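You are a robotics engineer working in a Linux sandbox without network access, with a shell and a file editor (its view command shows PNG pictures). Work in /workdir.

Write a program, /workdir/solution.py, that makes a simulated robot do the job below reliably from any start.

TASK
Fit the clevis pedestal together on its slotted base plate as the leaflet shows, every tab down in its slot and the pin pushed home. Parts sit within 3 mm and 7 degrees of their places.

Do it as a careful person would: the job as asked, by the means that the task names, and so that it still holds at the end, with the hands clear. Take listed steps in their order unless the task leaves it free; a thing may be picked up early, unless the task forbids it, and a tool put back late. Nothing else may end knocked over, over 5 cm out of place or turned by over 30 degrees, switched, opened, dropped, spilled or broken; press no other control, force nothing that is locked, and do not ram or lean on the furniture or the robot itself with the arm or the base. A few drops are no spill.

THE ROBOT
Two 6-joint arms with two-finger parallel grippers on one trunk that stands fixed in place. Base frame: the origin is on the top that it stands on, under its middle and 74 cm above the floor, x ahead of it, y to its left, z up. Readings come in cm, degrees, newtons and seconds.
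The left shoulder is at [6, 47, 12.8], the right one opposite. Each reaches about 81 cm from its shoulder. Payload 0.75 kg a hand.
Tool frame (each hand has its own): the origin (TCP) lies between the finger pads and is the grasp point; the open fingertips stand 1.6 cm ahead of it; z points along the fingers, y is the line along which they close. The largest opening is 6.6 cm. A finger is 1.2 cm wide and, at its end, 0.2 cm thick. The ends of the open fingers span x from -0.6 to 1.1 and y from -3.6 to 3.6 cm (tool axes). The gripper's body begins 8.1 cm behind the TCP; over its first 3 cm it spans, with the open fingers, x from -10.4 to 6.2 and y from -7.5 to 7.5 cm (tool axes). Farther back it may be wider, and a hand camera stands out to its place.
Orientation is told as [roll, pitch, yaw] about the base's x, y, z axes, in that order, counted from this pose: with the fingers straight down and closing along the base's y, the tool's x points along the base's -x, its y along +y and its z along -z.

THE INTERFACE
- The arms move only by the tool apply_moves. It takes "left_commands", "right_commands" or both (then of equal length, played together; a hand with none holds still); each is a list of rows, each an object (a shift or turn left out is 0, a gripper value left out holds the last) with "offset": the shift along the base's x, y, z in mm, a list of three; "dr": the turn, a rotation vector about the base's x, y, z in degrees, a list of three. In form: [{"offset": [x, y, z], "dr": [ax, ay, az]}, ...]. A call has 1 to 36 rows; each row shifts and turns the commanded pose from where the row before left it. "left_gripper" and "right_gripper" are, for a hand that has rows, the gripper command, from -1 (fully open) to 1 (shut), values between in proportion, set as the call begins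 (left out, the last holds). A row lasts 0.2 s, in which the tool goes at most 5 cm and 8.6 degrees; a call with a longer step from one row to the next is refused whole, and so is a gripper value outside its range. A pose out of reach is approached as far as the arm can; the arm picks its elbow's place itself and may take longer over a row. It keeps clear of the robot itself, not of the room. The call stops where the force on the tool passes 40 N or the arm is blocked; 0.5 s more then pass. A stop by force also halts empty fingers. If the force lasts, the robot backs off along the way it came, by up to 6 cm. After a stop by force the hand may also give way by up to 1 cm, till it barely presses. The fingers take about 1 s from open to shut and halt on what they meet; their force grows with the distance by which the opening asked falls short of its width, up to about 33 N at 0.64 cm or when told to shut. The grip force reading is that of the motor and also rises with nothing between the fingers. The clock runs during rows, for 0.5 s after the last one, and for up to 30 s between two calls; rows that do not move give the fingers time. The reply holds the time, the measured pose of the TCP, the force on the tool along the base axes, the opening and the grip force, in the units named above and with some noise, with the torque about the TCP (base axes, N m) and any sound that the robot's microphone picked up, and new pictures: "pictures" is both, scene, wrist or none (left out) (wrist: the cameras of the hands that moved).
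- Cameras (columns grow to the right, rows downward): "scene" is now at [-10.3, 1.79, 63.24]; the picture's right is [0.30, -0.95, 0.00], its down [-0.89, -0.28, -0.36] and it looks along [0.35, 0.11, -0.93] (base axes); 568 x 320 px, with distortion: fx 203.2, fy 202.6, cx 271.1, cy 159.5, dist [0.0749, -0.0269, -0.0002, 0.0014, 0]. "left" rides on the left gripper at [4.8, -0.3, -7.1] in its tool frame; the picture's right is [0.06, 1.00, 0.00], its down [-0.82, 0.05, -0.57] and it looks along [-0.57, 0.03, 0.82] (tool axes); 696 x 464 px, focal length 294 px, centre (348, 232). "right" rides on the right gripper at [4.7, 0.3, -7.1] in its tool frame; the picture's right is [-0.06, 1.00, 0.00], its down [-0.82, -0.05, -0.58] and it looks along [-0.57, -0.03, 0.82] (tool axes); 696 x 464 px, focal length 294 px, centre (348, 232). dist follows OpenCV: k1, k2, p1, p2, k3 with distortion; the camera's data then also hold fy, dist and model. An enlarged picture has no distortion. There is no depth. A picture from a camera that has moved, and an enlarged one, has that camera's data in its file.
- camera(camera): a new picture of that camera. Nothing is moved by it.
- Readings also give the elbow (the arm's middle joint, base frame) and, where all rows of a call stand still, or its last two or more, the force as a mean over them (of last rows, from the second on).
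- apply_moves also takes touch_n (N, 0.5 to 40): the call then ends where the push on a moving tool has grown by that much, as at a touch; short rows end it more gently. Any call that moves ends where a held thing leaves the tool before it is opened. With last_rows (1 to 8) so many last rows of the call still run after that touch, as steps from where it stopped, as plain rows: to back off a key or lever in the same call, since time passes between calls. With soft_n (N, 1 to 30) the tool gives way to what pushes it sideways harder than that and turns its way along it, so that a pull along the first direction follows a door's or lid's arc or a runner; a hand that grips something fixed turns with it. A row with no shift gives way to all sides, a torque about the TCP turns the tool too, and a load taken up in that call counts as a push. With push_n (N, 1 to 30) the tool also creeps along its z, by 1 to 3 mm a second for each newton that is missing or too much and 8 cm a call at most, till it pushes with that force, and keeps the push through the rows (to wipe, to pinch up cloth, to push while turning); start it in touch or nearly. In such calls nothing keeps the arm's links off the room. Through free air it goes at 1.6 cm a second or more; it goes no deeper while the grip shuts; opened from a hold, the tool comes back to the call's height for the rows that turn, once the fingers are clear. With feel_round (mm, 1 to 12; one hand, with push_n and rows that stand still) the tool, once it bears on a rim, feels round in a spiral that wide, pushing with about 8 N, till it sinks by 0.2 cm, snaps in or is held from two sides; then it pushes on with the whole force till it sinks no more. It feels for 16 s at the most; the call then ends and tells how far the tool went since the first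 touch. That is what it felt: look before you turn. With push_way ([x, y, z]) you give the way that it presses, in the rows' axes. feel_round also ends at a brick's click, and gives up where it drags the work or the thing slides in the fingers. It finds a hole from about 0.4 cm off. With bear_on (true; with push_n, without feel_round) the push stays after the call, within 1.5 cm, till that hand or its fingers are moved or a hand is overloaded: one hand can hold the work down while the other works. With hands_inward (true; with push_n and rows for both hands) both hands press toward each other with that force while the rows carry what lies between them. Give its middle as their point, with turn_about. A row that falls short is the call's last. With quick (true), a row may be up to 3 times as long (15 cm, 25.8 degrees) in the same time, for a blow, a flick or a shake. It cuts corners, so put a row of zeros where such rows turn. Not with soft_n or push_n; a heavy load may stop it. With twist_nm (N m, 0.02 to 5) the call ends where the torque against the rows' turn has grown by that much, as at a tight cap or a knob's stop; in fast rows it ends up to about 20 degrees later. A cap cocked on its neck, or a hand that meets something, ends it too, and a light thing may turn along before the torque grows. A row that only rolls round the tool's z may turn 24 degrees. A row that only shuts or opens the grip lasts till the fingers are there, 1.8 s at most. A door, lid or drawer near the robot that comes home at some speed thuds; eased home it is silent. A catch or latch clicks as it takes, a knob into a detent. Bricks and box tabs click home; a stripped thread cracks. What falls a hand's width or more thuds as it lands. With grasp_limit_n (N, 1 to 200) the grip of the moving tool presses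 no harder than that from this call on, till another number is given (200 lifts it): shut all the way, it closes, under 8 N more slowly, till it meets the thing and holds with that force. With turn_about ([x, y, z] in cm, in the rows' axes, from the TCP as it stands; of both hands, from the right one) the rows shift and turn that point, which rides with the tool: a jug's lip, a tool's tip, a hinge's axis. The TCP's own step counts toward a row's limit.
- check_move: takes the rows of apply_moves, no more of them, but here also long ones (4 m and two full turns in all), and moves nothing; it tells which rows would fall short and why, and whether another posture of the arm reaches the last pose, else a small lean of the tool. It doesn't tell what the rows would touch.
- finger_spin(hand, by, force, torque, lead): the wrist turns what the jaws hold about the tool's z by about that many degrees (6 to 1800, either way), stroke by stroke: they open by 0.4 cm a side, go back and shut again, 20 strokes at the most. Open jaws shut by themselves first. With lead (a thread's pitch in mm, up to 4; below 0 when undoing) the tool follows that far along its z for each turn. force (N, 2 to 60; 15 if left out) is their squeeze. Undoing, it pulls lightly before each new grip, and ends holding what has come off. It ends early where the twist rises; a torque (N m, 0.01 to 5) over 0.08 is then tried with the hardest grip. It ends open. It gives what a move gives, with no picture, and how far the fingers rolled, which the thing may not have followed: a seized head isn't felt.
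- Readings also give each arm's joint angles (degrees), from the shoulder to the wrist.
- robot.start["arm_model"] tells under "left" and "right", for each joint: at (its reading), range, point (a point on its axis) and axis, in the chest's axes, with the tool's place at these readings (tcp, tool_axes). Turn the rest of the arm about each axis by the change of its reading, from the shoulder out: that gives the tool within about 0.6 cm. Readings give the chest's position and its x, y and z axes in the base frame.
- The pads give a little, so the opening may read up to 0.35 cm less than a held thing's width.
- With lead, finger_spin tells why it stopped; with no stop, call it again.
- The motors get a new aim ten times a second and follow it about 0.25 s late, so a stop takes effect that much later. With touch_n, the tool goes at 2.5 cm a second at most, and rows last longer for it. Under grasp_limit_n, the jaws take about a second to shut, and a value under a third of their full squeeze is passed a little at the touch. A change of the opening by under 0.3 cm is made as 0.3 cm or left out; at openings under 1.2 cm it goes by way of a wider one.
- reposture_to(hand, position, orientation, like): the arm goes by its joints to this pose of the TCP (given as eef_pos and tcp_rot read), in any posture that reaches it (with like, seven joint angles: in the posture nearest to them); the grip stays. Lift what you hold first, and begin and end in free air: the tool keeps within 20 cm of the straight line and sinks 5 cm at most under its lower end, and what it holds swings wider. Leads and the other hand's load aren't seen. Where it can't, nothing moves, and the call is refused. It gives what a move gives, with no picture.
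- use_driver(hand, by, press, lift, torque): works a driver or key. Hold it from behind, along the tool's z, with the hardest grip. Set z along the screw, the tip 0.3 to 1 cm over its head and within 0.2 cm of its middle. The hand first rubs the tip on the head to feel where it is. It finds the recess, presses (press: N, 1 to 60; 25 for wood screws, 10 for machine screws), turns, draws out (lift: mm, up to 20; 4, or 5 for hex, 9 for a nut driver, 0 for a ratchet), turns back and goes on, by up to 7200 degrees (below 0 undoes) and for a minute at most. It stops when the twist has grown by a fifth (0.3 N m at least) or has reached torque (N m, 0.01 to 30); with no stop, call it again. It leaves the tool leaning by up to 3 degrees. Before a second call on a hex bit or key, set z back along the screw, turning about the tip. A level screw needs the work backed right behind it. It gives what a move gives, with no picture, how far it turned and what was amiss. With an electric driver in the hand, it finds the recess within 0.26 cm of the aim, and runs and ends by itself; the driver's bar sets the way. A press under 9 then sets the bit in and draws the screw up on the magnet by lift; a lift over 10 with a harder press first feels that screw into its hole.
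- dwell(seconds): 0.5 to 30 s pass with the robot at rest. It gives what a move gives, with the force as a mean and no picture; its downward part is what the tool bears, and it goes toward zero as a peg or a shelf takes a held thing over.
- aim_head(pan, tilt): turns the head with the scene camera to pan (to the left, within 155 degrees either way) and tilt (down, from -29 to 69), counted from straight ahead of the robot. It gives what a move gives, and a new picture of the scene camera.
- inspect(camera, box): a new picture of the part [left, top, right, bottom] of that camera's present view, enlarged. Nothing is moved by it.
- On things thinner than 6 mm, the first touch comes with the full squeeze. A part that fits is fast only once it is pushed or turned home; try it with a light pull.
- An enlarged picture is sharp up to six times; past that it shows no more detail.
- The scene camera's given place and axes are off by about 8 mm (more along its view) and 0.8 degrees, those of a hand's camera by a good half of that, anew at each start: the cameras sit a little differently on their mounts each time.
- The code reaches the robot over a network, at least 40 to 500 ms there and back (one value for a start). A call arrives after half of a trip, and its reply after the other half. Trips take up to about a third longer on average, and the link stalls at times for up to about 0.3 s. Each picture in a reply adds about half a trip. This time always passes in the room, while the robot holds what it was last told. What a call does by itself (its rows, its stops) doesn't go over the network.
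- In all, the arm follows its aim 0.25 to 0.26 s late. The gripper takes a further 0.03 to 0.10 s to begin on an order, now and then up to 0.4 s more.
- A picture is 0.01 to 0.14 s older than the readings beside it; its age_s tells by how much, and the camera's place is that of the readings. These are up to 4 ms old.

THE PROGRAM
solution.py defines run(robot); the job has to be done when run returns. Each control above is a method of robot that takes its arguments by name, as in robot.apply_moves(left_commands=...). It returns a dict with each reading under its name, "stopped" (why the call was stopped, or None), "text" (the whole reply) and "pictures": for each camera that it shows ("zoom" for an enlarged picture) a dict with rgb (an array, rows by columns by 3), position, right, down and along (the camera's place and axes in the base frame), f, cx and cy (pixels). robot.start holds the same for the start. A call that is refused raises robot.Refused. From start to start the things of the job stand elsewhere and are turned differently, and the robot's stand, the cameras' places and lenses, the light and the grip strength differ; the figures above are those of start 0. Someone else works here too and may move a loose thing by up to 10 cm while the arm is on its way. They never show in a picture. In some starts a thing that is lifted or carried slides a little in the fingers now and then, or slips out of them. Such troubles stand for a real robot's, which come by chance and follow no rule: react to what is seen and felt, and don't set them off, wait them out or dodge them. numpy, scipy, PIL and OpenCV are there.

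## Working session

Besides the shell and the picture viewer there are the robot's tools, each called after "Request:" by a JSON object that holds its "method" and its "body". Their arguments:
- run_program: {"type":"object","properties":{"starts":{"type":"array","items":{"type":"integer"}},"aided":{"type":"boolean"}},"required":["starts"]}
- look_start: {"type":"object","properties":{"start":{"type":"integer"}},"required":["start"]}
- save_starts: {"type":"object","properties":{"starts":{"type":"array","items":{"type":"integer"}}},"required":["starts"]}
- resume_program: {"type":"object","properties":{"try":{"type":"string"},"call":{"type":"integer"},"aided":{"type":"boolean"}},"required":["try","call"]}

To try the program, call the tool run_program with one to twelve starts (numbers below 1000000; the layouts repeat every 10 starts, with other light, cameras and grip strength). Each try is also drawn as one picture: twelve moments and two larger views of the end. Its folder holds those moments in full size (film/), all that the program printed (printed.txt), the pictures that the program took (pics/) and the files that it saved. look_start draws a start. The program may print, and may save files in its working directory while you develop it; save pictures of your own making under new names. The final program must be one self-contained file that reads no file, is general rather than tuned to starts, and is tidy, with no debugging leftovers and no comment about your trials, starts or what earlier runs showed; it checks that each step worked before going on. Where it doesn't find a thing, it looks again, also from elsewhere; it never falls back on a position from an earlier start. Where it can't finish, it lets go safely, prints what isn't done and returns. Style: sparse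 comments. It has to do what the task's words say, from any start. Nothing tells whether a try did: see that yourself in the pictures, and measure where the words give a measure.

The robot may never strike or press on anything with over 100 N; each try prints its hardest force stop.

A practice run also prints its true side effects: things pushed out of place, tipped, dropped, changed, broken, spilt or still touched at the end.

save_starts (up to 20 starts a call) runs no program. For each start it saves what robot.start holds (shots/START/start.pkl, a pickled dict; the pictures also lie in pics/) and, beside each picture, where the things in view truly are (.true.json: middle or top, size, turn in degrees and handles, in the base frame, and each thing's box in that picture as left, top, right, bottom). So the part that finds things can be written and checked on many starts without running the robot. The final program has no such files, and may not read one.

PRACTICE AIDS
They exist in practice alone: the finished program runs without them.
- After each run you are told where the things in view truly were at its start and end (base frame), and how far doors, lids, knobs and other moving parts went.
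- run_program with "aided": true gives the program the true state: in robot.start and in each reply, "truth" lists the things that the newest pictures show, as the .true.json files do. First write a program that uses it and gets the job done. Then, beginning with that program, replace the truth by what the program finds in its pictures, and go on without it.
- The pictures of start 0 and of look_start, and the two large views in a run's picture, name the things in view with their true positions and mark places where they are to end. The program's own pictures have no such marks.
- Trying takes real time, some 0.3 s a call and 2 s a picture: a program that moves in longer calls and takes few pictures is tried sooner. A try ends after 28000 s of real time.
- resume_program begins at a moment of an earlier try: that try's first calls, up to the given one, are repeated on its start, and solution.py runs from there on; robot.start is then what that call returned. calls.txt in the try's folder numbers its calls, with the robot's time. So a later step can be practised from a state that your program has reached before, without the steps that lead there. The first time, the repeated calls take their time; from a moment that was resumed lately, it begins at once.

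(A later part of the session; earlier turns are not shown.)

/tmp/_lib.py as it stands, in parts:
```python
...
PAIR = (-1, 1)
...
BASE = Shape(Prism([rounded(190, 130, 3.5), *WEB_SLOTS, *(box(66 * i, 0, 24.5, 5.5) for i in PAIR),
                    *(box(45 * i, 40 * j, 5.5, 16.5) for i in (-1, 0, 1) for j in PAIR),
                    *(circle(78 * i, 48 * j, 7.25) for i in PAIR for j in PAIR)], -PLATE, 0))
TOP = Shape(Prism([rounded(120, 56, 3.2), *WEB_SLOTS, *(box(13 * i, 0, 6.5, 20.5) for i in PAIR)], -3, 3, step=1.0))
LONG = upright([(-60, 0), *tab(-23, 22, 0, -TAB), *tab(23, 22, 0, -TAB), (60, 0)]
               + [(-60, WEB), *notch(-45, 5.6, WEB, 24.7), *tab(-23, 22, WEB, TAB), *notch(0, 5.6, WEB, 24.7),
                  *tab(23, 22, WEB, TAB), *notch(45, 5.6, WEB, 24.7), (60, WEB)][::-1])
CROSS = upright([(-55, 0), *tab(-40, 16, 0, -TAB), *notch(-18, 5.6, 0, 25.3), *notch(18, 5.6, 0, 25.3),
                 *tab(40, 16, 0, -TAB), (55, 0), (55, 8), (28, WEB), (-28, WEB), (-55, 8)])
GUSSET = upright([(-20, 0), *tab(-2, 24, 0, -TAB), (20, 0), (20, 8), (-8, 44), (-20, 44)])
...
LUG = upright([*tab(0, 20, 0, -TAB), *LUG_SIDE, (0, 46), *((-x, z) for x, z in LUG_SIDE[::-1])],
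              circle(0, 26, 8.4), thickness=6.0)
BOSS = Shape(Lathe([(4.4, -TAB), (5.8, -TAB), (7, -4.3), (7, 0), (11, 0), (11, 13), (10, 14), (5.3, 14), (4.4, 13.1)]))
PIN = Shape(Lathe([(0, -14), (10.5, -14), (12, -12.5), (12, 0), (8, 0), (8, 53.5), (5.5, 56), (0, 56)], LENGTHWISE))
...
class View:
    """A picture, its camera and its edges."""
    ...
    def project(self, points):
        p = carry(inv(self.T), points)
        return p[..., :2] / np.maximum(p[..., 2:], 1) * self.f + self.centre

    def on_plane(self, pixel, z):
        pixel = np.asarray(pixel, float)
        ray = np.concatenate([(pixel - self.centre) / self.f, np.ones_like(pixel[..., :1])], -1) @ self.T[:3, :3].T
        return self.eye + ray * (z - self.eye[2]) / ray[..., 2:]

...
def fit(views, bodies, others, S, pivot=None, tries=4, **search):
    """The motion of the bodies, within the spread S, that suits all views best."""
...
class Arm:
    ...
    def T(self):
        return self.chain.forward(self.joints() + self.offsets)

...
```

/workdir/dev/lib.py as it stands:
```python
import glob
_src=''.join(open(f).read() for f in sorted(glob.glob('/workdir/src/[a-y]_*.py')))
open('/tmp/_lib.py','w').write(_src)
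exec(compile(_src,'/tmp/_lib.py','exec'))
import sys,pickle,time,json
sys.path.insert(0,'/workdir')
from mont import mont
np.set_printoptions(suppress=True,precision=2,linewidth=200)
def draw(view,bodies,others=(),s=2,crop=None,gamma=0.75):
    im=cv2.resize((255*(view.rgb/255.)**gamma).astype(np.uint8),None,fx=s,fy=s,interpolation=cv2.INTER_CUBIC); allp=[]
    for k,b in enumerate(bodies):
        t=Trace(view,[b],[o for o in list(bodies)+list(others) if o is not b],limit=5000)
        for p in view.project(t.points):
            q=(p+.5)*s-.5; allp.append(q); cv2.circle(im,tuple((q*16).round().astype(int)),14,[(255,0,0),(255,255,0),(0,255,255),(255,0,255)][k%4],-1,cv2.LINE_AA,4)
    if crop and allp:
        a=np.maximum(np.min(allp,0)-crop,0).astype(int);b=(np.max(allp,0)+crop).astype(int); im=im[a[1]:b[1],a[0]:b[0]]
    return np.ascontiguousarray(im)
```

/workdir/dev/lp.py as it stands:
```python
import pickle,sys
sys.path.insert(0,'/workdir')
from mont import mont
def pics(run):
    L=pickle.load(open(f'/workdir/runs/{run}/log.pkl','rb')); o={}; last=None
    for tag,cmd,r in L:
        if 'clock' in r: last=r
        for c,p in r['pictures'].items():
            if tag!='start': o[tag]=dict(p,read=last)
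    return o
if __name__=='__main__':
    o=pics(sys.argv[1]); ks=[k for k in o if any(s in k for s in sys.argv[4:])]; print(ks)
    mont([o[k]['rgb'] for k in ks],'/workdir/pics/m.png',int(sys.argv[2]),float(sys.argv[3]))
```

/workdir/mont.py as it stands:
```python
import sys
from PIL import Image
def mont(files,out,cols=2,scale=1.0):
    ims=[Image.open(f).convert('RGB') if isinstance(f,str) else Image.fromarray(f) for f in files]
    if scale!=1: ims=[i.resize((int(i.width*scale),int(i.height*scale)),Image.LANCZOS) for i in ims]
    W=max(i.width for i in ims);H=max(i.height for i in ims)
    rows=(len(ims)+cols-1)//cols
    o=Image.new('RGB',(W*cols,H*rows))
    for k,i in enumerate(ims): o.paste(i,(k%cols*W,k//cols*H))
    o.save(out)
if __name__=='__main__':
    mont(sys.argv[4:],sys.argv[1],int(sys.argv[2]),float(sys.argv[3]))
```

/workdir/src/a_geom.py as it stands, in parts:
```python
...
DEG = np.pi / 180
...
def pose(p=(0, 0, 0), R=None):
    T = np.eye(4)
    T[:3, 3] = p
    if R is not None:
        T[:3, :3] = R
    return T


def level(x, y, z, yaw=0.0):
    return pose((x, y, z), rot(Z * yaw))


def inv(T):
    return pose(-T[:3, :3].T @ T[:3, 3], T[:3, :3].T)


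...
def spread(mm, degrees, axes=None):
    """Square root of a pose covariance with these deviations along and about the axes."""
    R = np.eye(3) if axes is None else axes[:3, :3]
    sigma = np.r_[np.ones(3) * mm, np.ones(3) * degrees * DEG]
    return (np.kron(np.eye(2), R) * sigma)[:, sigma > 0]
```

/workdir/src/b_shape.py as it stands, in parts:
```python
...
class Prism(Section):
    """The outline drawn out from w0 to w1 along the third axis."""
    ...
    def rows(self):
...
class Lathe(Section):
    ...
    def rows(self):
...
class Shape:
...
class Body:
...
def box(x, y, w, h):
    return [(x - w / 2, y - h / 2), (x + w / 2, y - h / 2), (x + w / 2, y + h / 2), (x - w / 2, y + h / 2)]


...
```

Request:
{"method": "run_program", "body": {"starts": [0,2,3,5,7,9,11,16], "aided": true}}

```text
start 0: the program ran to its end; ended at 7 s after 15 calls; force stops 0; side effects: none; picture: runs/014_start0/film.png
truly, at the start (base frame, cm): slotted base plate middle [18.2, -0.8, 0.3], turned 61.0 degrees; long web middle [14.0, -18.0, 3.7], turned -180.0 degrees; end gusset middle [6.0, 17.7, 3.1], turned 180.0 degrees; clevis lug middle [6.0, 26.8, 3.2], turned -180.0 degrees; long web middle [14.0, -22.5, 3.7], turned -180.0 degrees; end gusset middle [6.0, 22.2, 3.1], turned 180.0 degrees; clevis lug middle [6.0, 31.3, 3.2], turned -180.0 degrees; cross web middle [14.0, -27.0, 3.4], turned -180.0 degrees; cross web middle [14.0, -31.5, 3.4], turned -180.0 degrees; cross web middle [14.0, -36.0, 3.4], turned -180.0 degrees; threaded boss middle [31.6, 7.6, 1.0], turned 75.0 degrees; threaded boss middle [24.7, 23.0, 1.0], turned 62.0 degrees; threaded boss middle [31.2, 27.1, 1.0], turned 91.0 degrees; threaded boss middle [21.1, 41.0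, 1.0], turned 56.0 degrees; top plate middle [15.0, 21.5, 2.1], turned 90.0 degrees; clevis pin middle [15.0, 34.0, 2.2], turned 90.0 degrees
truly, at the end (base frame, cm): slotted base plate middle [18.2, -0.8, 0.3], turned 61.0 degrees; long web middle [14.0, -18.0, 3.7], turned -180.0 degrees; end gusset middle [6.0, 17.7, 3.1], turned 180.0 degrees; clevis lug middle [6.0, 26.8, 3.2], turned -180.0 degrees; long web middle [14.0, -22.5, 3.7], turned -180.0 degrees; end gusset middle [6.0, 22.2, 3.1], turned 180.0 degrees; clevis lug middle [6.0, 31.3, 3.2], turned -180.0 degrees; cross web middle [14.0, -27.0, 3.4], turned -180.0 degrees; cross web middle [14.0, -31.5, 3.4], turned -180.0 degrees; cross web middle [14.0, -36.0, 3.4], turned -180.0 degrees; threaded boss middle [31.6, 7.6, 1.0], turned 75.0 degrees; threaded boss middle [24.7, 23.0, 1.0], turned 62.0 degrees; threaded boss middle [31.2, 27.1, 1.0], turned 91.0 degrees; threaded boss middle [21.1, 41.0, 1.0], turned 56.0 degrees; top plate middle [15.0, 21.5, 2.1], turned 90.0 degrees; clevis pin middle [15.0, 34.0, 2.2], turned 90.0 degrees

start 2: the program ran to its end; ended at 8 s after 15 calls; force stops 0; side effects: none; picture: runs/014_start2/film.png
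truly, at the start (base frame, cm): slotted base plate middle [14.3, -4.5, 0.3], turned 88.0 degrees; long web middle [14.0, -18.0, 3.7], turned -180.0 degrees; end gusset middle [6.0, 17.7, 3.1], turned 180.0 degrees; clevis lug middle [6.0, 26.8, 3.2], turned -180.0 degrees; long web middle [14.0, -22.5, 3.7], turned -180.0 degrees; end gusset middle [6.0, 22.2, 3.1], turned 180.0 degrees; clevis lug middle [6.0, 31.3, 3.2], turned -180.0 degrees; cross web middle [14.0, -27.0, 3.4], turned -180.0 degrees; cross web middle [14.0, -31.5, 3.4], turned -180.0 degrees; cross web middle [14.0, -36.0, 3.4], turned -180.0 degrees; threaded boss middle [19.2, 8.7, 1.0], turned 89.0 degrees; threaded boss middle [26.5, 10.7, 1.0], turned 106.0 degrees; threaded boss middle [31.9, 19.2, 1.0], turned 102.0 degrees; threaded boss middle [25.5, 25.7, 1.0], turned 127.0 degrees; top plate middle [13.2, 22.1, 2.1], turned 89.0 degrees; clevis pin middle [15.0, 34.0, 2.2], turned 90.0 degrees
truly, at the end (base frame, cm): slotted base plate middle [14.3, -4.5, 0.3], turned 88.0 degrees; long web middle [14.0, -18.0, 3.7], turned -180.0 degrees; end gusset middle [6.0, 17.7, 3.1], turned 180.0 degrees; clevis lug middle [6.0, 26.8, 3.2], turned -180.0 degrees; long web middle [14.0, -22.5, 3.7], turned -180.0 degrees; end gusset middle [6.0, 22.2, 3.1], turned 180.0 degrees; clevis lug middle [6.0, 31.3, 3.2], turned -180.0 degrees; cross web middle [14.0, -27.0, 3.4], turned -180.0 degrees; cross web middle [14.0, -31.5, 3.4], turned -180.0 degrees; cross web middle [14.0, -36.0, 3.4], turned -180.0 degrees; threaded boss middle [19.2, 8.7, 1.0], turned 89.0 degrees; threaded boss middle [26.5, 10.7, 1.0], turned 106.0 degrees; threaded boss middle [31.9, 19.2, 1.0], turned 102.0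 degrees; threaded boss middle [25.5, 25.7, 1.0], turned 127.0 degrees; top plate middle [13.2, 22.1, 2.1], turned 89.0 degrees; clevis pin middle [15.0, 34.0, 2.2], turned 90.0 degrees

start 3: the program ran to its end; ended at 7 s after 15 calls; force stops 0; side effects: none; picture: runs/014_start3/film.png
truly, at the start (base frame, cm): slotted base plate middle [14.4, 0.1, 0.3], turned 82.0 degrees; long web middle [14.0, -18.0, 3.7], turned -180.0 degrees; end gusset middle [6.0, 17.7, 3.1], turned 180.0 degrees; clevis lug middle [6.0, 26.8, 3.2], turned -180.0 degrees; long web middle [14.0, -22.5, 3.7], turned -180.0 degrees; end gusset middle [6.0, 22.2, 3.1], turned 180.0 degrees; clevis lug middle [6.0, 31.3, 3.2], turned -180.0 degrees; cross web middle [14.0, -27.0, 3.4], turned -180.0 degrees; cross web middle [14.0, -31.5, 3.4], turned -180.0 degrees; cross web middle [14.0, -36.0, 3.4], turned -180.0 degrees; threaded boss middle [24.8, 14.4, 1.0], turned 91.0 degrees; threaded boss middle [28.2, 21.5, 1.0], turned 101.0 degrees; threaded boss middle [28.6, 26.0, 1.0], turned 109.0 degrees; threaded boss middle [31.3, 31.8, 1.0], turned 77.0 degrees; top plate middle [14.6, 21.9, 2.1], turned 92.0 degrees; clevis pin middle [15.0, 34.0, 2.2], turned 90.0 degrees
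truly, at the end (base frame, cm): slotted base plate middle [14.4, 0.1, 0.3], turned 82.0 degrees; long web middle [14.0, -18.0, 3.7], turned -180.0 degrees; end gusset middle [6.0, 17.7, 3.1], turned 180.0 degrees; clevis lug middle [6.0, 26.8, 3.2], turned -180.0 degrees; long web middle [14.0, -22.5, 3.7], turned -180.0 degrees; end gusset middle [6.0, 22.2, 3.1], turned 180.0 degrees; clevis lug middle [6.0, 31.3, 3.2], turned -180.0 degrees; cross web middle [14.0, -27.0, 3.4], turned -180.0 degrees; cross web middle [14.0, -31.5, 3.4], turned -180.0 degrees; cross web middle [14.0, -36.0, 3.4], turned -180.0 degrees; threaded boss middle [24.8, 14.4, 1.0], turned 91.0 degrees; threaded boss middle [28.2, 21.5, 1.0], turned 101.0 degrees; threaded boss middle [28.6, 26.0, 1.0], turned 109.0 degrees; threaded boss middle [31.3, 31.8, 1.0], turned 77.0 degrees; top plate middle [14.6, 21.9, 2.1], turned 92.0 degrees; clevis pin middle [15.0, 34.0, 2.2], turned 90.0 degrees

start 5: the program ran to its end; ended at 9 s after 15 calls; force stops 0; side effects: none; picture: runs/014_start5/film.png
truly, at the start (base frame, cm): slotted base plate middle [15.5, 1.6, 0.3], turned 83.0 degrees; long web middle [14.0, -18.0, 3.7], turned -180.0 degrees; end gusset middle [6.0, 17.7, 3.1], turned -180.0 degrees; clevis lug middle [6.0, 26.8, 3.2], turned -180.0 degrees; long web middle [14.0, -22.5, 3.7], turned -180.0 degrees; end gusset middle [6.0, 22.2, 3.1], turned -180.0 degrees; clevis lug middle [6.0, 31.3, 3.2], turned -180.0 degrees; cross web middle [14.0, -27.0, 3.4], turned -180.0 degrees; cross web middle [14.0, -31.5, 3.4], turned -180.0 degrees; cross web middle [14.0, -36.0, 3.4], turned -180.0 degrees; threaded boss middle [27.3, 9.1, 1.0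], turned 116.0 degrees; threaded boss middle [23.1, 24.0, 1.0], turned 65.0 degrees; threaded boss middle [29.7, 22.9, 1.0], turned 55.0 degrees; threaded boss middle [22.8, 30.9, 1.0], turned 98.0 degrees; top plate middle [13.2, 22.0, 2.1], turned 90.0 degrees; clevis pin middle [14.9, 34.0, 2.2], turned 90.0 degrees
truly, at the end (base frame, cm): slotted base plate middle [15.5, 1.6, 0.3], turned 83.0 degrees; long web middle [14.0, -18.0, 3.7], turned -180.0 degrees; end gusset middle [6.0, 17.7, 3.1], turned -180.0 degrees; clevis lug middle [6.0, 26.8, 3.2], turned -180.0 degrees; long web middle [14.0, -22.5, 3.7], turned -180.0 degrees; end gusset middle [6.0, 22.2, 3.1], turned -180.0 degrees; clevis lug middle [6.0, 31.3, 3.2], turned -180.0 degrees; cross web middle [14.0, -27.0, 3.4], turned -180.0 degrees; cross web middle [14.0, -31.5, 3.4], turned -180.0 degrees; cross web middle [14.0, -36.0, 3.4], turned -180.0 degrees; threaded boss middle [27.3, 9.1, 1.0], turned 116.0 degrees; threaded boss middle [23.1, 24.0, 1.0], turned 65.0 degrees; threaded boss middle [29.7, 22.9, 1.0], turned 55.0 degrees; threaded boss middle [22.8, 30.9, 1.0], turned 98.0 degrees; top plate middle [13.2, 22.0, 2.1], turned 90.0 degrees; clevis pin middle [14.9, 34.0, 2.2], turned 90.0 degrees

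start 7: the program ran to its end; ended at 5 s after 15 calls; force stops 0; side effects: none; picture: runs/014_start7/film.png
truly, at the start (base frame, cm): slotted base plate middle [16.5, -0.9, 0.3], turned 75.0 degrees; long web middle [14.0, -18.0, 3.7], turned -180.0 degrees; end gusset middle [6.0, 17.7, 3.1], turned 180.0 degrees; clevis lug middle [6.0, 26.8, 3.2], turned -180.0 degrees; long web middle [14.0, -22.5, 3.7], turned -180.0 degrees; end gusset middle [6.0, 22.2, 3.1], turned 180.0 degrees; clevis lug middle [6.0, 31.3, 3.2], turned -180.0 degrees; cross web middle [14.0, -27.0, 3.4], turned -180.0 degrees; cross web middle [14.0, -31.5, 3.4], turned -180.0 degrees; cross web middle [14.0, -36.0, 3.4], turned -180.0 degrees; threaded boss middle [30.4, 12.4, 1.0], turned 82.0 degrees; threaded boss middle [31.4, 17.4, 1.0], turned 102.0 degrees; threaded boss middle [31.3, 23.4, 1.0], turned 67.0 degrees; threaded boss middle [23.5, 26.4, 1.0], turned 73.0 degrees; top plate middle [14.8, 21.9, 2.1], turned 90.0 degrees; clevis pin middle [15.0, 34.0, 2.2], turned 90.0 degrees
truly, at the end (base frame, cm): slotted base plate middle [16.5, -0.9, 0.3], turned 75.0 degrees; long web middle [14.0, -18.0, 3.7], turned -180.0 degrees; end gusset middle [6.0, 17.7, 3.1], turned 180.0 degrees; clevis lug middle [6.0, 26.8, 3.2], turned -180.0 degrees; long web middle [14.0, -22.5, 3.7], turned -180.0 degrees; end gusset middle [6.0, 22.2, 3.1], turned 180.0 degrees; clevis lug middle [6.0, 31.3, 3.2], turned -180.0 degrees; cross web middle [14.0, -27.0, 3.4], turned -180.0 degrees; cross web middle [14.0, -31.5, 3.4], turned -180.0 degrees; cross web middle [14.0, -36.0, 3.4], turned -180.0 degrees; threaded boss middle [30.4, 12.4, 1.0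], turned 82.0 degrees; threaded boss middle [31.4, 17.4, 1.0], turned 102.0 degrees; threaded boss middle [31.3, 23.4, 1.0], turned 67.0 degrees; threaded boss middle [23.5, 26.4, 1.0], turned 73.0 degrees; top plate middle [14.8, 21.9, 2.1], turned 90.0 degrees; clevis pin middle [15.0, 34.0, 2.2], turned 90.0 degrees

start 9: the program ran to its end; ended at 9 s after 15 calls; force stops 0; side effects: none; picture: runs/014_start9/film.png
truly, at the start (base frame, cm): slotted base plate middle [17.5, -1.3, 0.3], turned 76.0 degrees; long web middle [19.0, -18.0, 3.7], turned -180.0 degrees; end gusset middle [11.0, 17.7, 3.1], turned 180.0 degrees; clevis lug middle [11.0, 26.8, 3.2], turned -180.0 degrees; long web middle [19.0, -22.5, 3.7], turned -180.0 degrees; end gusset middle [11.0, 22.2, 3.1], turned 180.0 degrees; clevis lug middle [11.0, 31.3, 3.2], turned -180.0 degrees; cross web middle [19.0, -27.0, 3.4], turned -180.0 degrees; cross web middle [19.0, -31.5, 3.4], turned -180.0 degrees; cross web middle [19.0, -36.0, 3.4], turned -180.0 degrees; threaded boss middle [30.0, 17.4, 1.0], turned 71.0 degrees; threaded boss middle [34.5, 18.1, 1.0], turned 130.0 degrees; threaded boss middle [27.4, 26.9, 1.0], turned 85.0 degrees; threaded boss middle [28.8, 40.4, 1.0], turned 53.0 degrees; top plate middle [20.0, 21.5, 2.1], turned 90.0 degrees; clevis pin middle [20.0, 34.0, 2.2], turned 90.0 degrees
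truly, at the end (base frame, cm): slotted base plate middle [17.5, -1.3, 0.3], turned 76.0 degrees; long web middle [19.0, -18.0, 3.7], turned -180.0 degrees; end gusset middle [11.0, 17.7, 3.1], turned 180.0 degrees; clevis lug middle [11.0, 26.8, 3.2], turned -180.0 degrees; long web middle [19.0, -22.5, 3.7], turned -180.0 degrees; end gusset middle [11.0, 22.2, 3.1], turned 180.0 degrees; clevis lug middle [11.0, 31.3, 3.2], turned -180.0 degrees; cross web middle [19.0, -27.0, 3.4], turned -180.0 degrees; cross web middle [19.0, -31.5, 3.4], turned -180.0 degrees; cross web middle [19.0, -36.0, 3.4], turned -180.0 degrees; threaded boss middle [30.0, 17.4, 1.0], turned 71.0 degrees; threaded boss middle [34.5, 18.1, 1.0], turned 130.0 degrees; threaded boss middle [27.4, 26.9, 1.0], turned 85.0 degrees; threaded boss middle [28.8, 40.4, 1.0], turned 53.0 degrees; top plate middle [20.0, 21.5, 2.1], turned 90.0 degrees; clevis pin middle [20.0, 34.0, 2.2], turned 90.0 degrees

start 11: the program ran to its end; ended at 8 s after 15 calls; force stops 0; side effects: none; picture: runs/014_start11/film.png
truly, at the start (base frame, cm): slotted base plate middle [13.9, -2.4, 0.3], turned 82.0 degrees; long web middle [14.0, -18.0, 3.7], turned -180.0 degrees; end gusset middle [6.0, 17.7, 3.1], turned -180.0 degrees; clevis lug middle [6.0, 26.8, 3.2], turned -180.0 degrees; long web middle [14.0, -22.5, 3.7], turned -180.0 degrees; end gusset middle [6.0, 22.2, 3.1], turned -180.0 degrees; clevis lug middle [6.0, 31.3, 3.2], turned -180.0 degrees; cross web middle [14.0, -27.0, 3.4], turned -180.0 degrees; cross web middle [14.0, -31.5, 3.4], turned -180.0 degrees; cross web middle [14.0, -36.0, 3.4], turned -180.0 degrees; threaded boss middle [31.3,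 18.1, 1.0], turned 98.0 degrees; threaded boss middle [22.6, 19.0, 1.0], turned 89.0 degrees; threaded boss middle [26.2, 26.4, 1.0], turned 114.0 degrees; threaded boss middle [20.1, 39.8, 1.0], turned 91.0 degrees; top plate middle [15.0, 21.5, 2.1], turned 90.0 degrees; clevis pin middle [14.9, 34.0, 2.2], turned 90.0 degrees
truly, at the end (base frame, cm): slotted base plate middle [13.9, -2.4, 0.3], turned 82.0 degrees; long web middle [14.0, -18.0, 3.7], turned -180.0 degrees; end gusset middle [6.0, 17.7, 3.1], turned -180.0 degrees; clevis lug middle [6.0, 26.8, 3.2], turned -180.0 degrees; long web middle [14.0, -22.5, 3.7], turned -180.0 degrees; end gusset middle [6.0, 22.2, 3.1], turned -180.0 degrees; clevis lug middle [6.0, 31.3, 3.2], turned -180.0 degrees; cross web middle [14.0, -27.0, 3.4], turned -180.0 degrees; cross web middle [14.0, -31.5, 3.4], turned -180.0 degrees; cross web middle [14.0, -36.0, 3.4], turned -180.0 degrees; threaded boss middle [31.3, 18.1, 1.0], turned 98.0 degrees; threaded boss middle [22.6, 19.0, 1.0], turned 89.0 degrees; threaded boss middle [26.2, 26.4, 1.0], turned 114.0 degrees; threaded boss middle [20.1, 39.8, 1.0], turned 91.0 degrees; top plate middle [15.0, 21.5, 2.1], turned 90.0 degrees; clevis pin middle [14.9, 34.0, 2.2], turned 90.0 degrees

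start 16: the program ran to its end; ended at 11 s after 15 calls; force stops 0; side effects: none; picture: runs/014_start16/film.png
truly, at the start (base frame, cm): slotted base plate middle [16.2, -2.0, 0.3], turned 96.0 degrees; long web middle [19.0, -18.0, 3.7], turned -180.0 degrees; end gusset middle [11.0, 17.7, 3.1], turned 180.0 degrees; clevis lug middle [11.0, 26.8, 3.2], turned -180.0 degrees; long web middle [19.0, -22.5, 3.7], turned -180.0 degrees; end gusset middle [11.0, 22.2, 3.1], turned 180.0 degrees; clevis lug middle [11.0, 31.3, 3.2], turned -180.0 degrees; cross web middle [19.0, -27.0, 3.4], turned -180.0 degrees; cross web middle [19.0, -31.5, 3.4], turned -180.0 degrees; cross web middle [19.0, -36.0, 3.4], turned -180.0 degrees; threaded boss middle [29.0, 12.3, 1.0], turned 107.0 degrees; threaded boss middle [29.8, 18.7, 1.0], turned 68.0 degrees; threaded boss middle [28.1, 26.9, 1.0], turned 76.0 degrees; threaded boss middle [25.1, 41.1, 1.0], turned 122.0 degrees; top plate middle [20.0, 21.5, 2.1], turned 90.0 degrees; clevis pin middle [20.0, 34.0, 2.2], turned 90.0 degrees
truly, at the end (base frame, cm): slotted base plate middle [16.2, -2.0, 0.3], turned 96.0 degrees; long web middle [19.0, -18.0, 3.7], turned -180.0 degrees; end gusset middle [11.0, 17.7, 3.1], turned 180.0 degrees; clevis lug middle [11.0, 26.8, 3.2], turned -180.0 degrees; long web middle [19.0, -22.5, 3.7], turned -180.0 degrees; end gusset middle [11.0, 22.2, 3.1], turned 180.0 degrees; clevis lug middle [11.0, 31.3, 3.2], turned -180.0 degrees; cross web middle [19.0, -27.0, 3.4], turned -180.0 degrees; cross web middle [19.0, -31.5, 3.4], turned -180.0 degrees; cross web middle [19.0, -36.0, 3.4], turned -180.0 degrees; threaded boss middle [29.0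, 12.3, 1.0], turned 107.0 degrees; threaded boss middle [29.8, 18.7, 1.0], turned 68.0 degrees; threaded boss middle [28.1, 26.9, 1.0], turned 76.0 degrees; threaded boss middle [25.1, 41.1, 1.0], turned 122.0 degrees; top plate middle [20.0, 21.5, 2.1], turned 90.0 degrees; clevis pin middle [20.0, 34.0, 2.2], turned 90.0 degrees
```

```bash
cd /workdir && cat >> dev/lib.py <<'E'
def pan(s,run='014'):
    d=pickle.load(open(f'/workdir/runs/{run}_start{s}/pan.pkl','rb')); T=d['T']
    return View(dict(d,position=T[:3,3]/10,right=T[:3,0],down=T[:3,1],along=T[:3,2]),'scene'),d
E
python - <<'E'
exec(open('/workdir/dev/lib.py').read())
vs=[pan(s)[0] for s in (0,2,3,5,7,9,11,16)]
print([v.rgb.shape for v in vs],[v.eye for v in vs])
mont([v.rgb for v in vs],'pics/m.png',2,.55)
E
```

```text
[(634, 1570, 3), (634, 1570, 3), (634, 1570, 3), (632, 1570, 3), (633, 1570, 3), (632, 1571, 3), (633, 1570, 3), (634, 1570, 3)] [array([-100.2,   -0.1,  632.4]), array([-100.3,   -0.1,  632.4]), array([-100.3,    0. ,  632.4]), array([-100.2,    0. ,  632.5]), array([-100.3,   -0.1,  632.5]), array([-100.1,    0. ,  632.5]), array([-100.3,    0. ,  632.4]), array([-100.2,   -0.1,  632.4])]
```

View /workdir/pics/m.png

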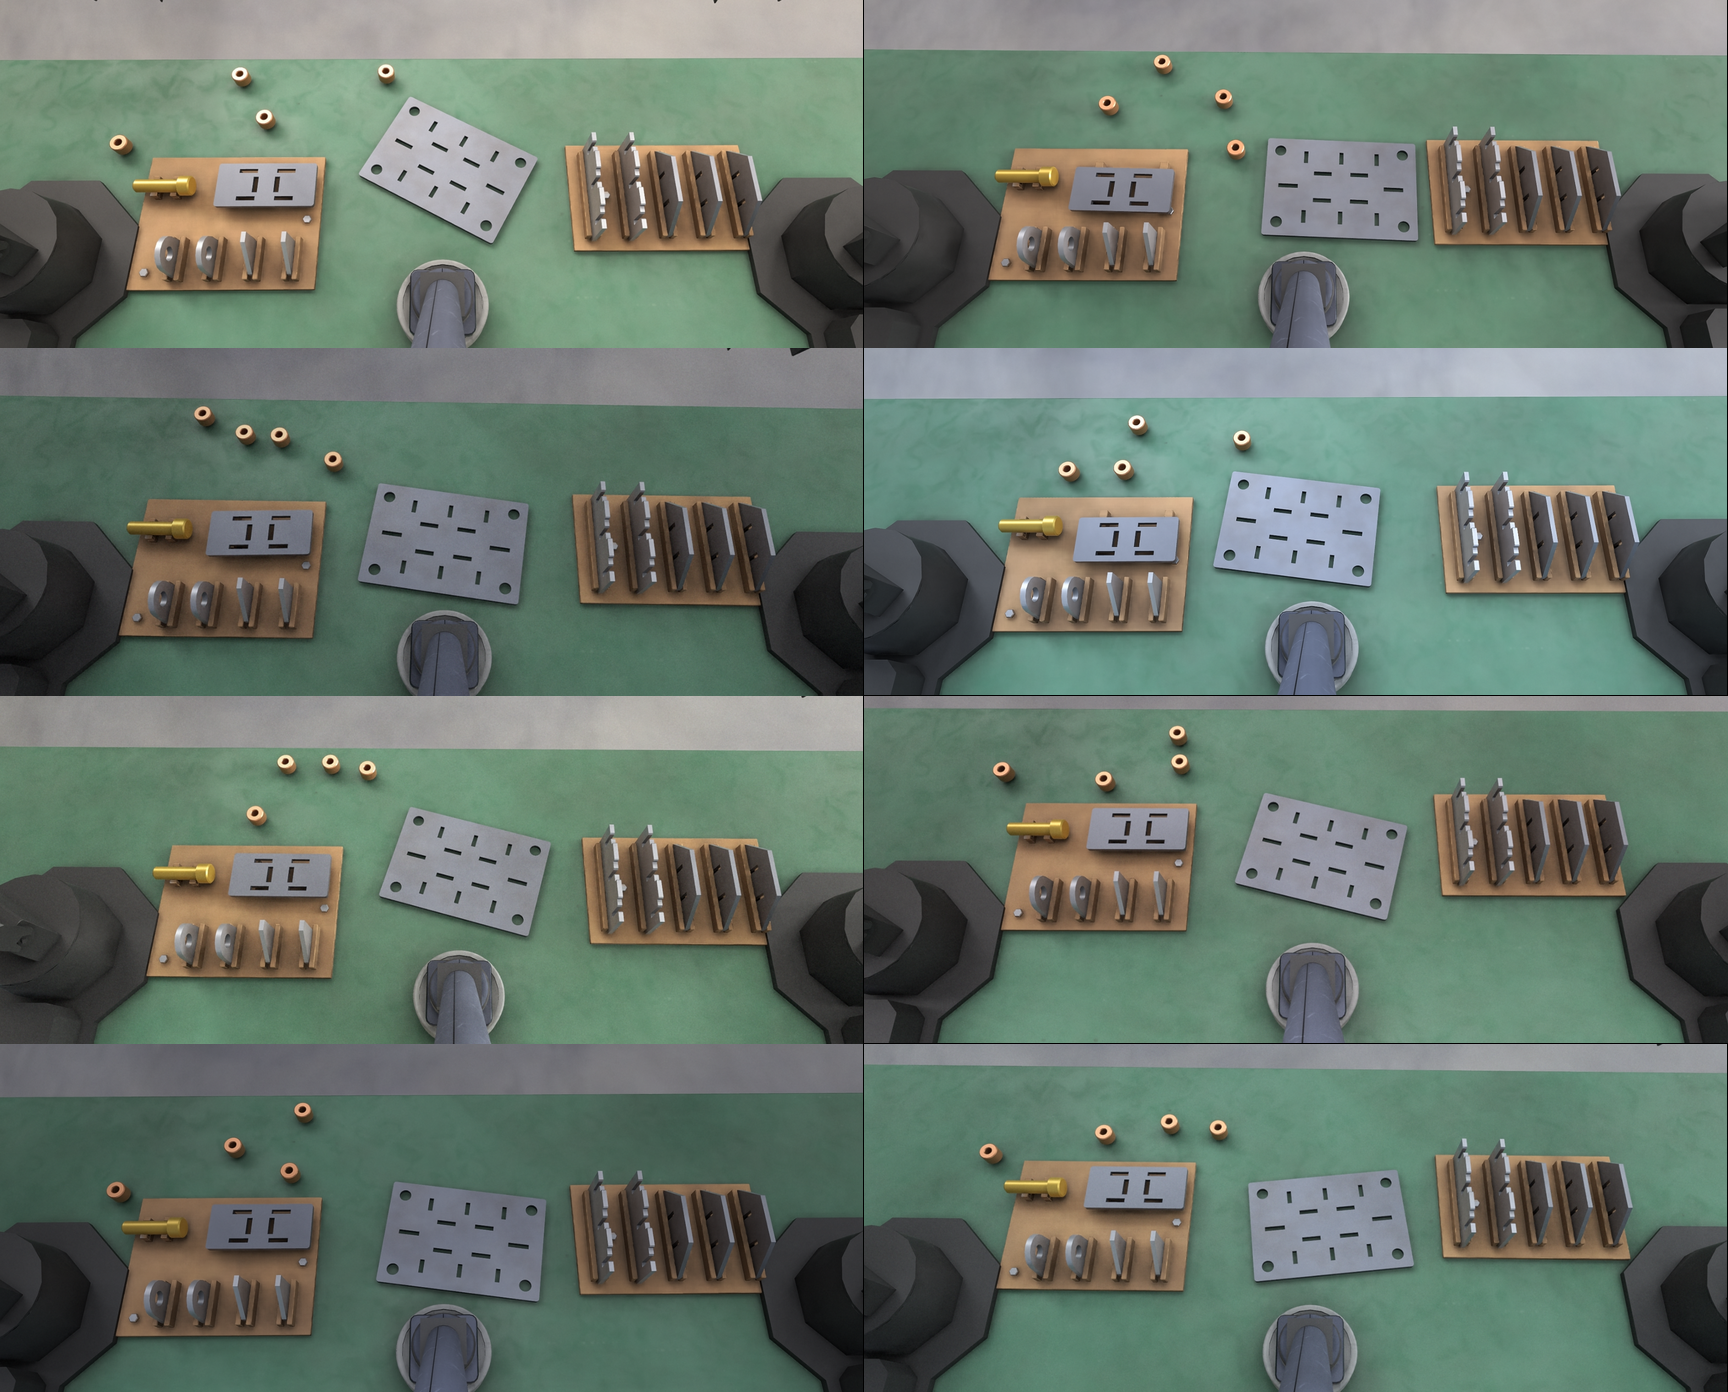

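```bash
cd /workdir && cat >> dev/lib.py <<'E'
SHAPES={'slotted base plate':BASE,'long web':LONG,'cross web':CROSS,'end gusset':GUSSET,'clevis lug':LUG,'threaded boss':BOSS,'top plate':TOP,'clevis pin':PIN}
def true_bodies(truth):
    out=[]
    for t in truth:
        if t['name'] not in SHAPES: continue
        sh=SHAPES[t['name']]; c=(sh.rows[:,:3].min(0)+sh.rows[:,:3].max(0))/2
        out.append(Body(sh,level(*np.array(t['centre'])*10,t['yaw']*DEG)@pose(-c),t['name']))
    return out
E
python - <<'E'
exec(open('/workdir/dev/lib.py').read())
ims=[]
for s in (0,2,3,5,7,9,11,16):
    v,d=pan(s); B=true_bodies(d['start']['truth'])
    if s==0: print(d['start']['truth'][1])
    f=fit([v],B,[],spread((6,6,10),.7,v.T),v.eye); v.T=inv(f.move)@v.T
    t=np.log(cv2.GaussianBlur(v.rgb.astype(np.float32),(0,0),1.2)+12); c=np.dstack([t[...,0]-t[...,1],t[...,2]-t[...,1]])
    tab=np.median(c[(c[...,0]<-.12)],0); c-=tab
    out=[]
    for n in SHAPES:
        P=np.vstack([v.project(b.cloud) for b in B if b.name==n]).astype(int); x=c[P[:,1],P[:,0]]
        out.append(f"{n.split()[-1]} {np.median(x,0)}")
    p=v.project(np.array([[110.+(50 if s in(9,16) else 0),y,6] for y in range(290,350)])).astype(int)
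    print(s,'%.2f'%f.share,tab,*out,'wood',np.median(c[p[:,1],p[:,0]],0))
    if s in(0,11): ims.append(np.dstack([c[...,0]*280,c[...,0]*0+100,c[...,1]*300+150]).clip(0,255).astype(np.uint8))
mont(ims,'pics/m.png',1,1)
E
```

```text
{'name': 'long web', 'centre': [14.0, -18.0, 3.7], 'size': [12.0, 0.5, 6.1], 'yaw': -180.0, 'tilt': 0, 'foot_top_z': [0.6, 6.7]}
0 0.67 [-0.21 -0.18] plate [0.22 0.21] web [0.29 0.09] web [0.32 0.11] gusset [0.31 0.08] lug [0.32 0.1 ] boss [ 0.35 -0.06] plate [0.22 0.21] pin [ 0.41 -0.49] wood [ 0.44 -0.11]
2 0.68 [-0.25 -0.16] plate [0.25 0.22] web [0.32 0.11] web [0.36 0.1 ] gusset [0.3  0.15] lug [0.31 0.14] boss [ 0.51 -0.11] plate [0.25 0.23] pin [ 0.45 -0.5 ] wood [ 0.48 -0.12]
3 0.64 [-0.26 -0.14] plate [0.23 0.22] web [0.31 0.11] web [0.33 0.12] gusset [0.33 0.13] lug [0.33 0.13] boss [ 0.45 -0.09] plate [0.24 0.22] pin [ 0.44 -0.48] wood [ 0.48 -0.12]
5 0.68 [-0.3  -0.08] plate [0.24 0.2 ] web [0.3 0.1] web [0.34 0.1 ] gusset [0.31 0.1 ] lug [0.32 0.1 ] boss [ 0.4  -0.09] plate [0.24 0.21] pin [ 0.42 -0.45] wood [ 0.46 -0.11]
7 0.67 [-0.26 -0.19] plate [0.24 0.22] web [0.31 0.11] web [0.34 0.12] gusset [0.29 0.14] lug [0.3  0.15] boss [ 0.42 -0.06] plate [0.24 0.23] pin [ 0.43 -0.48] wood [ 0.47 -0.12]
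9 0.68 [-0.25 -0.15] plate [0.25 0.22] web [0.31 0.1 ] web [0.36 0.1 ] gusset [0.35 0.09] lug [0.35 0.1 ] boss [ 0.45 -0.1 ] plate [0.25 0.22] pin [ 0.45 -0.48] wood [ 0.47 -0.12]
11 0.71 [-0.28 -0.12] plate [0.24 0.22] web [0.32 0.09] web [0.36 0.1 ] gusset [0.34 0.1 ] lug [0.34 0.11] boss [ 0.55 -0.13] plate [0.24 0.23] pin [ 0.44 -0.49] wood [ 0.49 -0.11]
16 0.65 [-0.29 -0.14] plate [0.25 0.22] web [0.32 0.1 ] web [0.36 0.11] gusset [0.33 0.12] lug [0.33 0.13] boss [ 0.5  -0.11] plate [0.25 0.22] pin [ 0.44 -0.5 ] wood [ 0.48 -0.12]
```

View /workdir/pics/m.png

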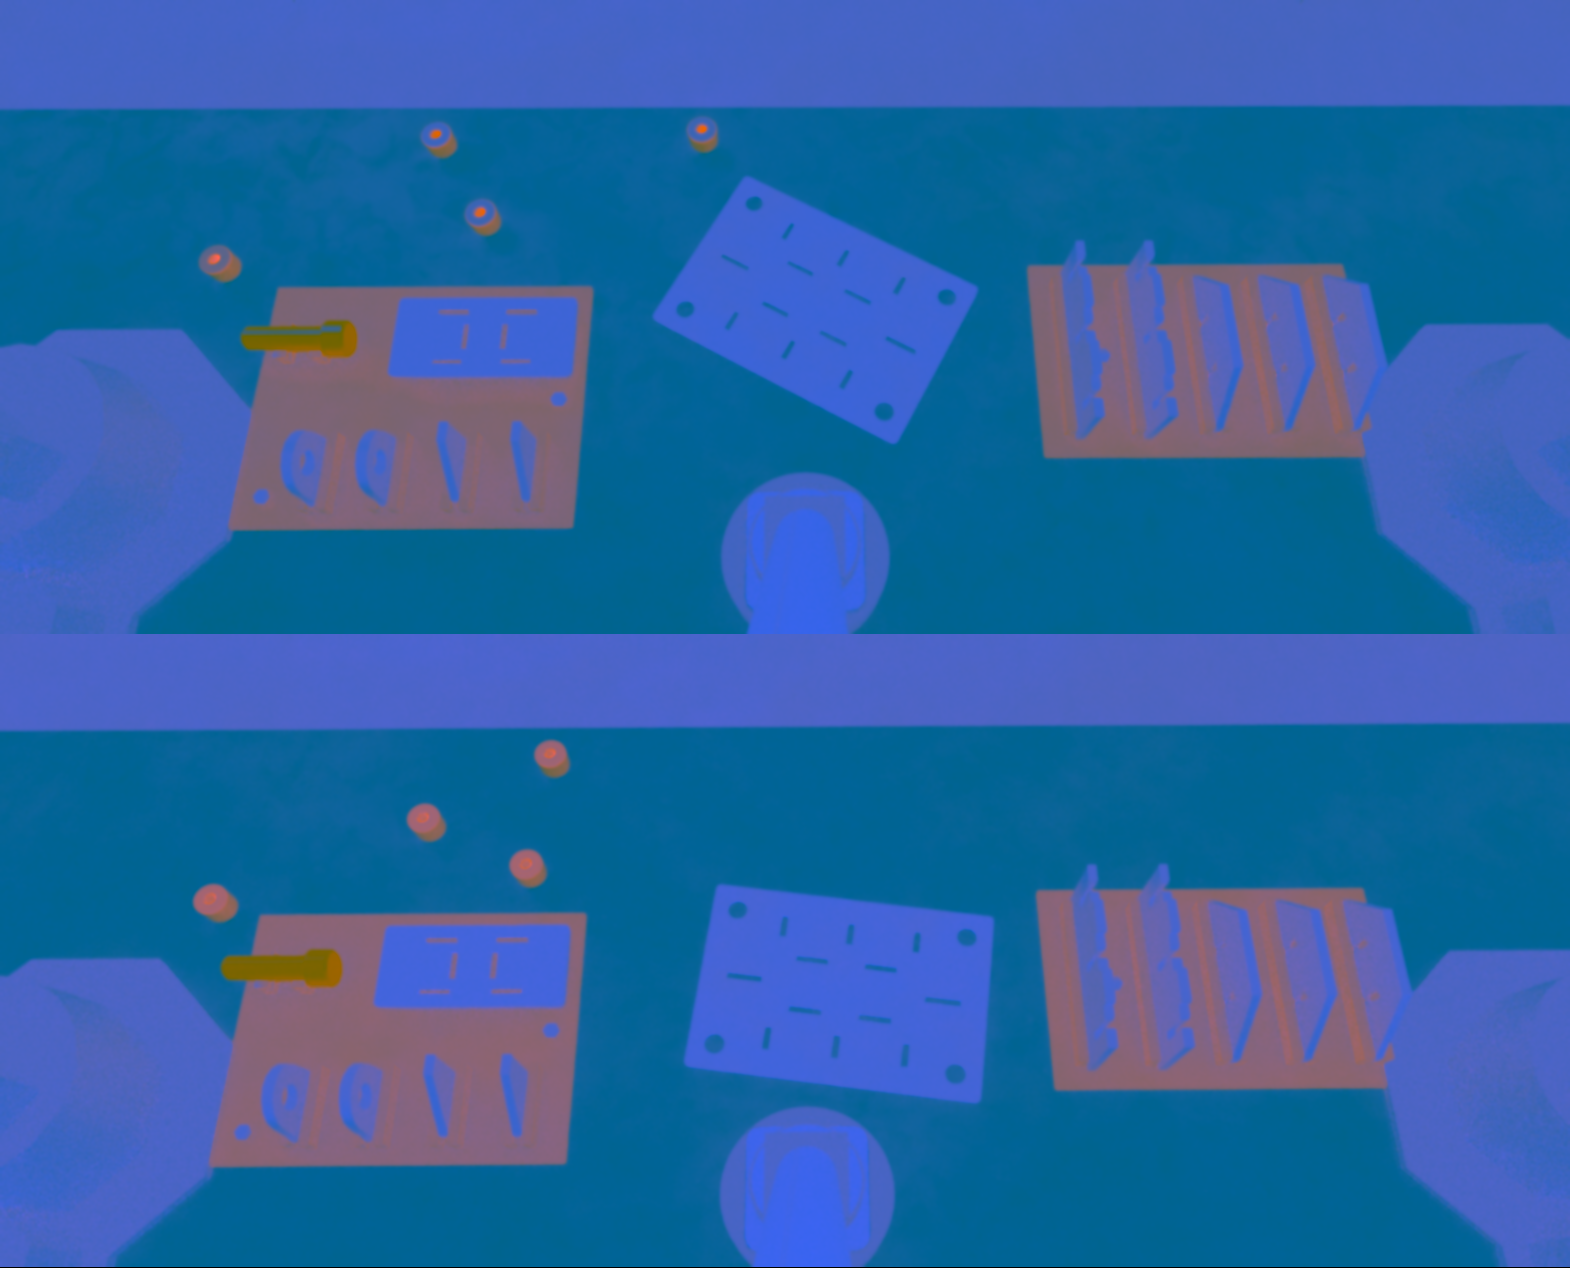

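```bash
cd /workdir && python - <<'E'
exec(open('/workdir/dev/lib.py').read())
sys.path.insert(0,'dev')
from lp import pics
o=pics('007_start4'); print(list(o))
o2=pics('006_start8'); print(list(o2))
L=pickle.load(open('/workdir/runs/007_start4/log.pkl','rb'))
print(np.array(L[0][2]['arm_model']['left']['range']).T)
E
```

```text
['s_all', 's_base', 's_r', 's_l', 'cal_right_00', 'cal_right_01', 'cal_right_02', 'cal_right_03', 'cal_right_04', 'cal_right_05', 'cal_right_06', 'cal_right_07', 'cal_right_08', 'cal_right_09', 'cal_right_10', 'cal_right_11', 'cal_right_12', 'cal_right_13', 'rackR_0', 'rackR_1', 'rackR_2', 'rackR_3', 'cal_left_00', 'cal_left_01', 'cal_left_02', 'cal_left_03', 'cal_left_04', 'cal_left_05', 'cal_left_06', 'cal_left_07', 'cal_left_08', 'cal_left_09', 'cal_left_10', 'cal_left_11', 'cal_left_12', 'cal_left_13', 'rackL_0', 'rackL_1', 'rackL_2', 'pin_2', 'rackL_3', 'pin_3', 'rackL_4', 'lugs_4', 'rackL_5', 'pin_5', 'lugs_5', 'rackL_6', 'lugs_6', 'boss_0', 'boss_1', 'hand_-90', 'hand_-45', 'hand_0', 'hand_45']
['fing_right_-1', 'fing_right_0', 'fing_right_0.8', 'fing_left_-1', 'fing_left_0', 'fing_left_0.8', 'long_pre', 'long_side0', 'long_own', 'long_side35', 'cross_pre', 'cross_side0', 'cross_own', 'cross_side35', 'gusset_pre', 'gusset_side0', 'gusset_own', 'gusset_side35', 'lug_pre', 'lug_side0', 'lug_own', 'lug_side35', 'boss_pre', 'boss_side0', 'boss_own', 'boss_side35', 'pin_pre', 'pin_side-90', 'pin_own', 'pin_side-55', 'top_pre', 'top_side-90', 'top_own', 'top_side-55']
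[[-175. -104.    0.    2. -175. -105. -175.]
 [ 175.   70.    0.  178.  175.  126.  175.]]
```

```bash
cd /workdir && cat > dev/racks.py <<'E'
exec(open('/workdir/dev/lib.py').read())
sys.path.insert(0,'dev')
from lp import pics
o=pics('007_start4')
import glob
tr=json.load(open(glob.glob('/workdir/shots/4/pics/*scene.true.json')[0])); tr=tr if isinstance(tr,list) else tr['things']
B=true_bodies(tr)
def rails(h,g=3.2): return Shape(*(Prism([box(0,s*(g+4),2*h,8)],-5.5,8.5) for s in PAIR))
R={'long web':rails(60),'cross web':rails(55),'end gusset':rails(20),'clevis lug':rails(22,3.7),'top plate':Shape(*(Prism([box(38*s,0,8,50)],-15,-3) for s in PAIR)),'clevis pin':Shape(*(Prism([box(x,0,8,26)],-16,-2) for x in(8,36)))}
ims=[]
for k in ['rackR_2','rackR_3','lugs_4','lugs_6','pin_3','pin_5']:
    v=View(o[k]); c=v.on_plane(v.size/2,20)
    f=fit([v],B,[],spread(9,2.),c,crowd=6000,rounds=8,tries=8); v.T=inv(f.move)@v.T
    f=fit([v],B,[],spread(3,1.),c); v.T=inv(f.move)@v.T; print(k,f.share)
    ims.append(draw(v,[Body(R[b.name],b.T) for b in B if b.name in R]+B,s=1.25)[::-1,::-1].copy())
mont(ims,'pics/m.png',2,1)
E
python dev/racks.py
```

```text
rackR_2 0.648370884801536
rackR_3 0.5685759493178084
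lugs_4 0.31540372794236293
lugs_6 0.701277453880137
pin_3 0.9090404914147373
pin_5 0.7991997182479726
```

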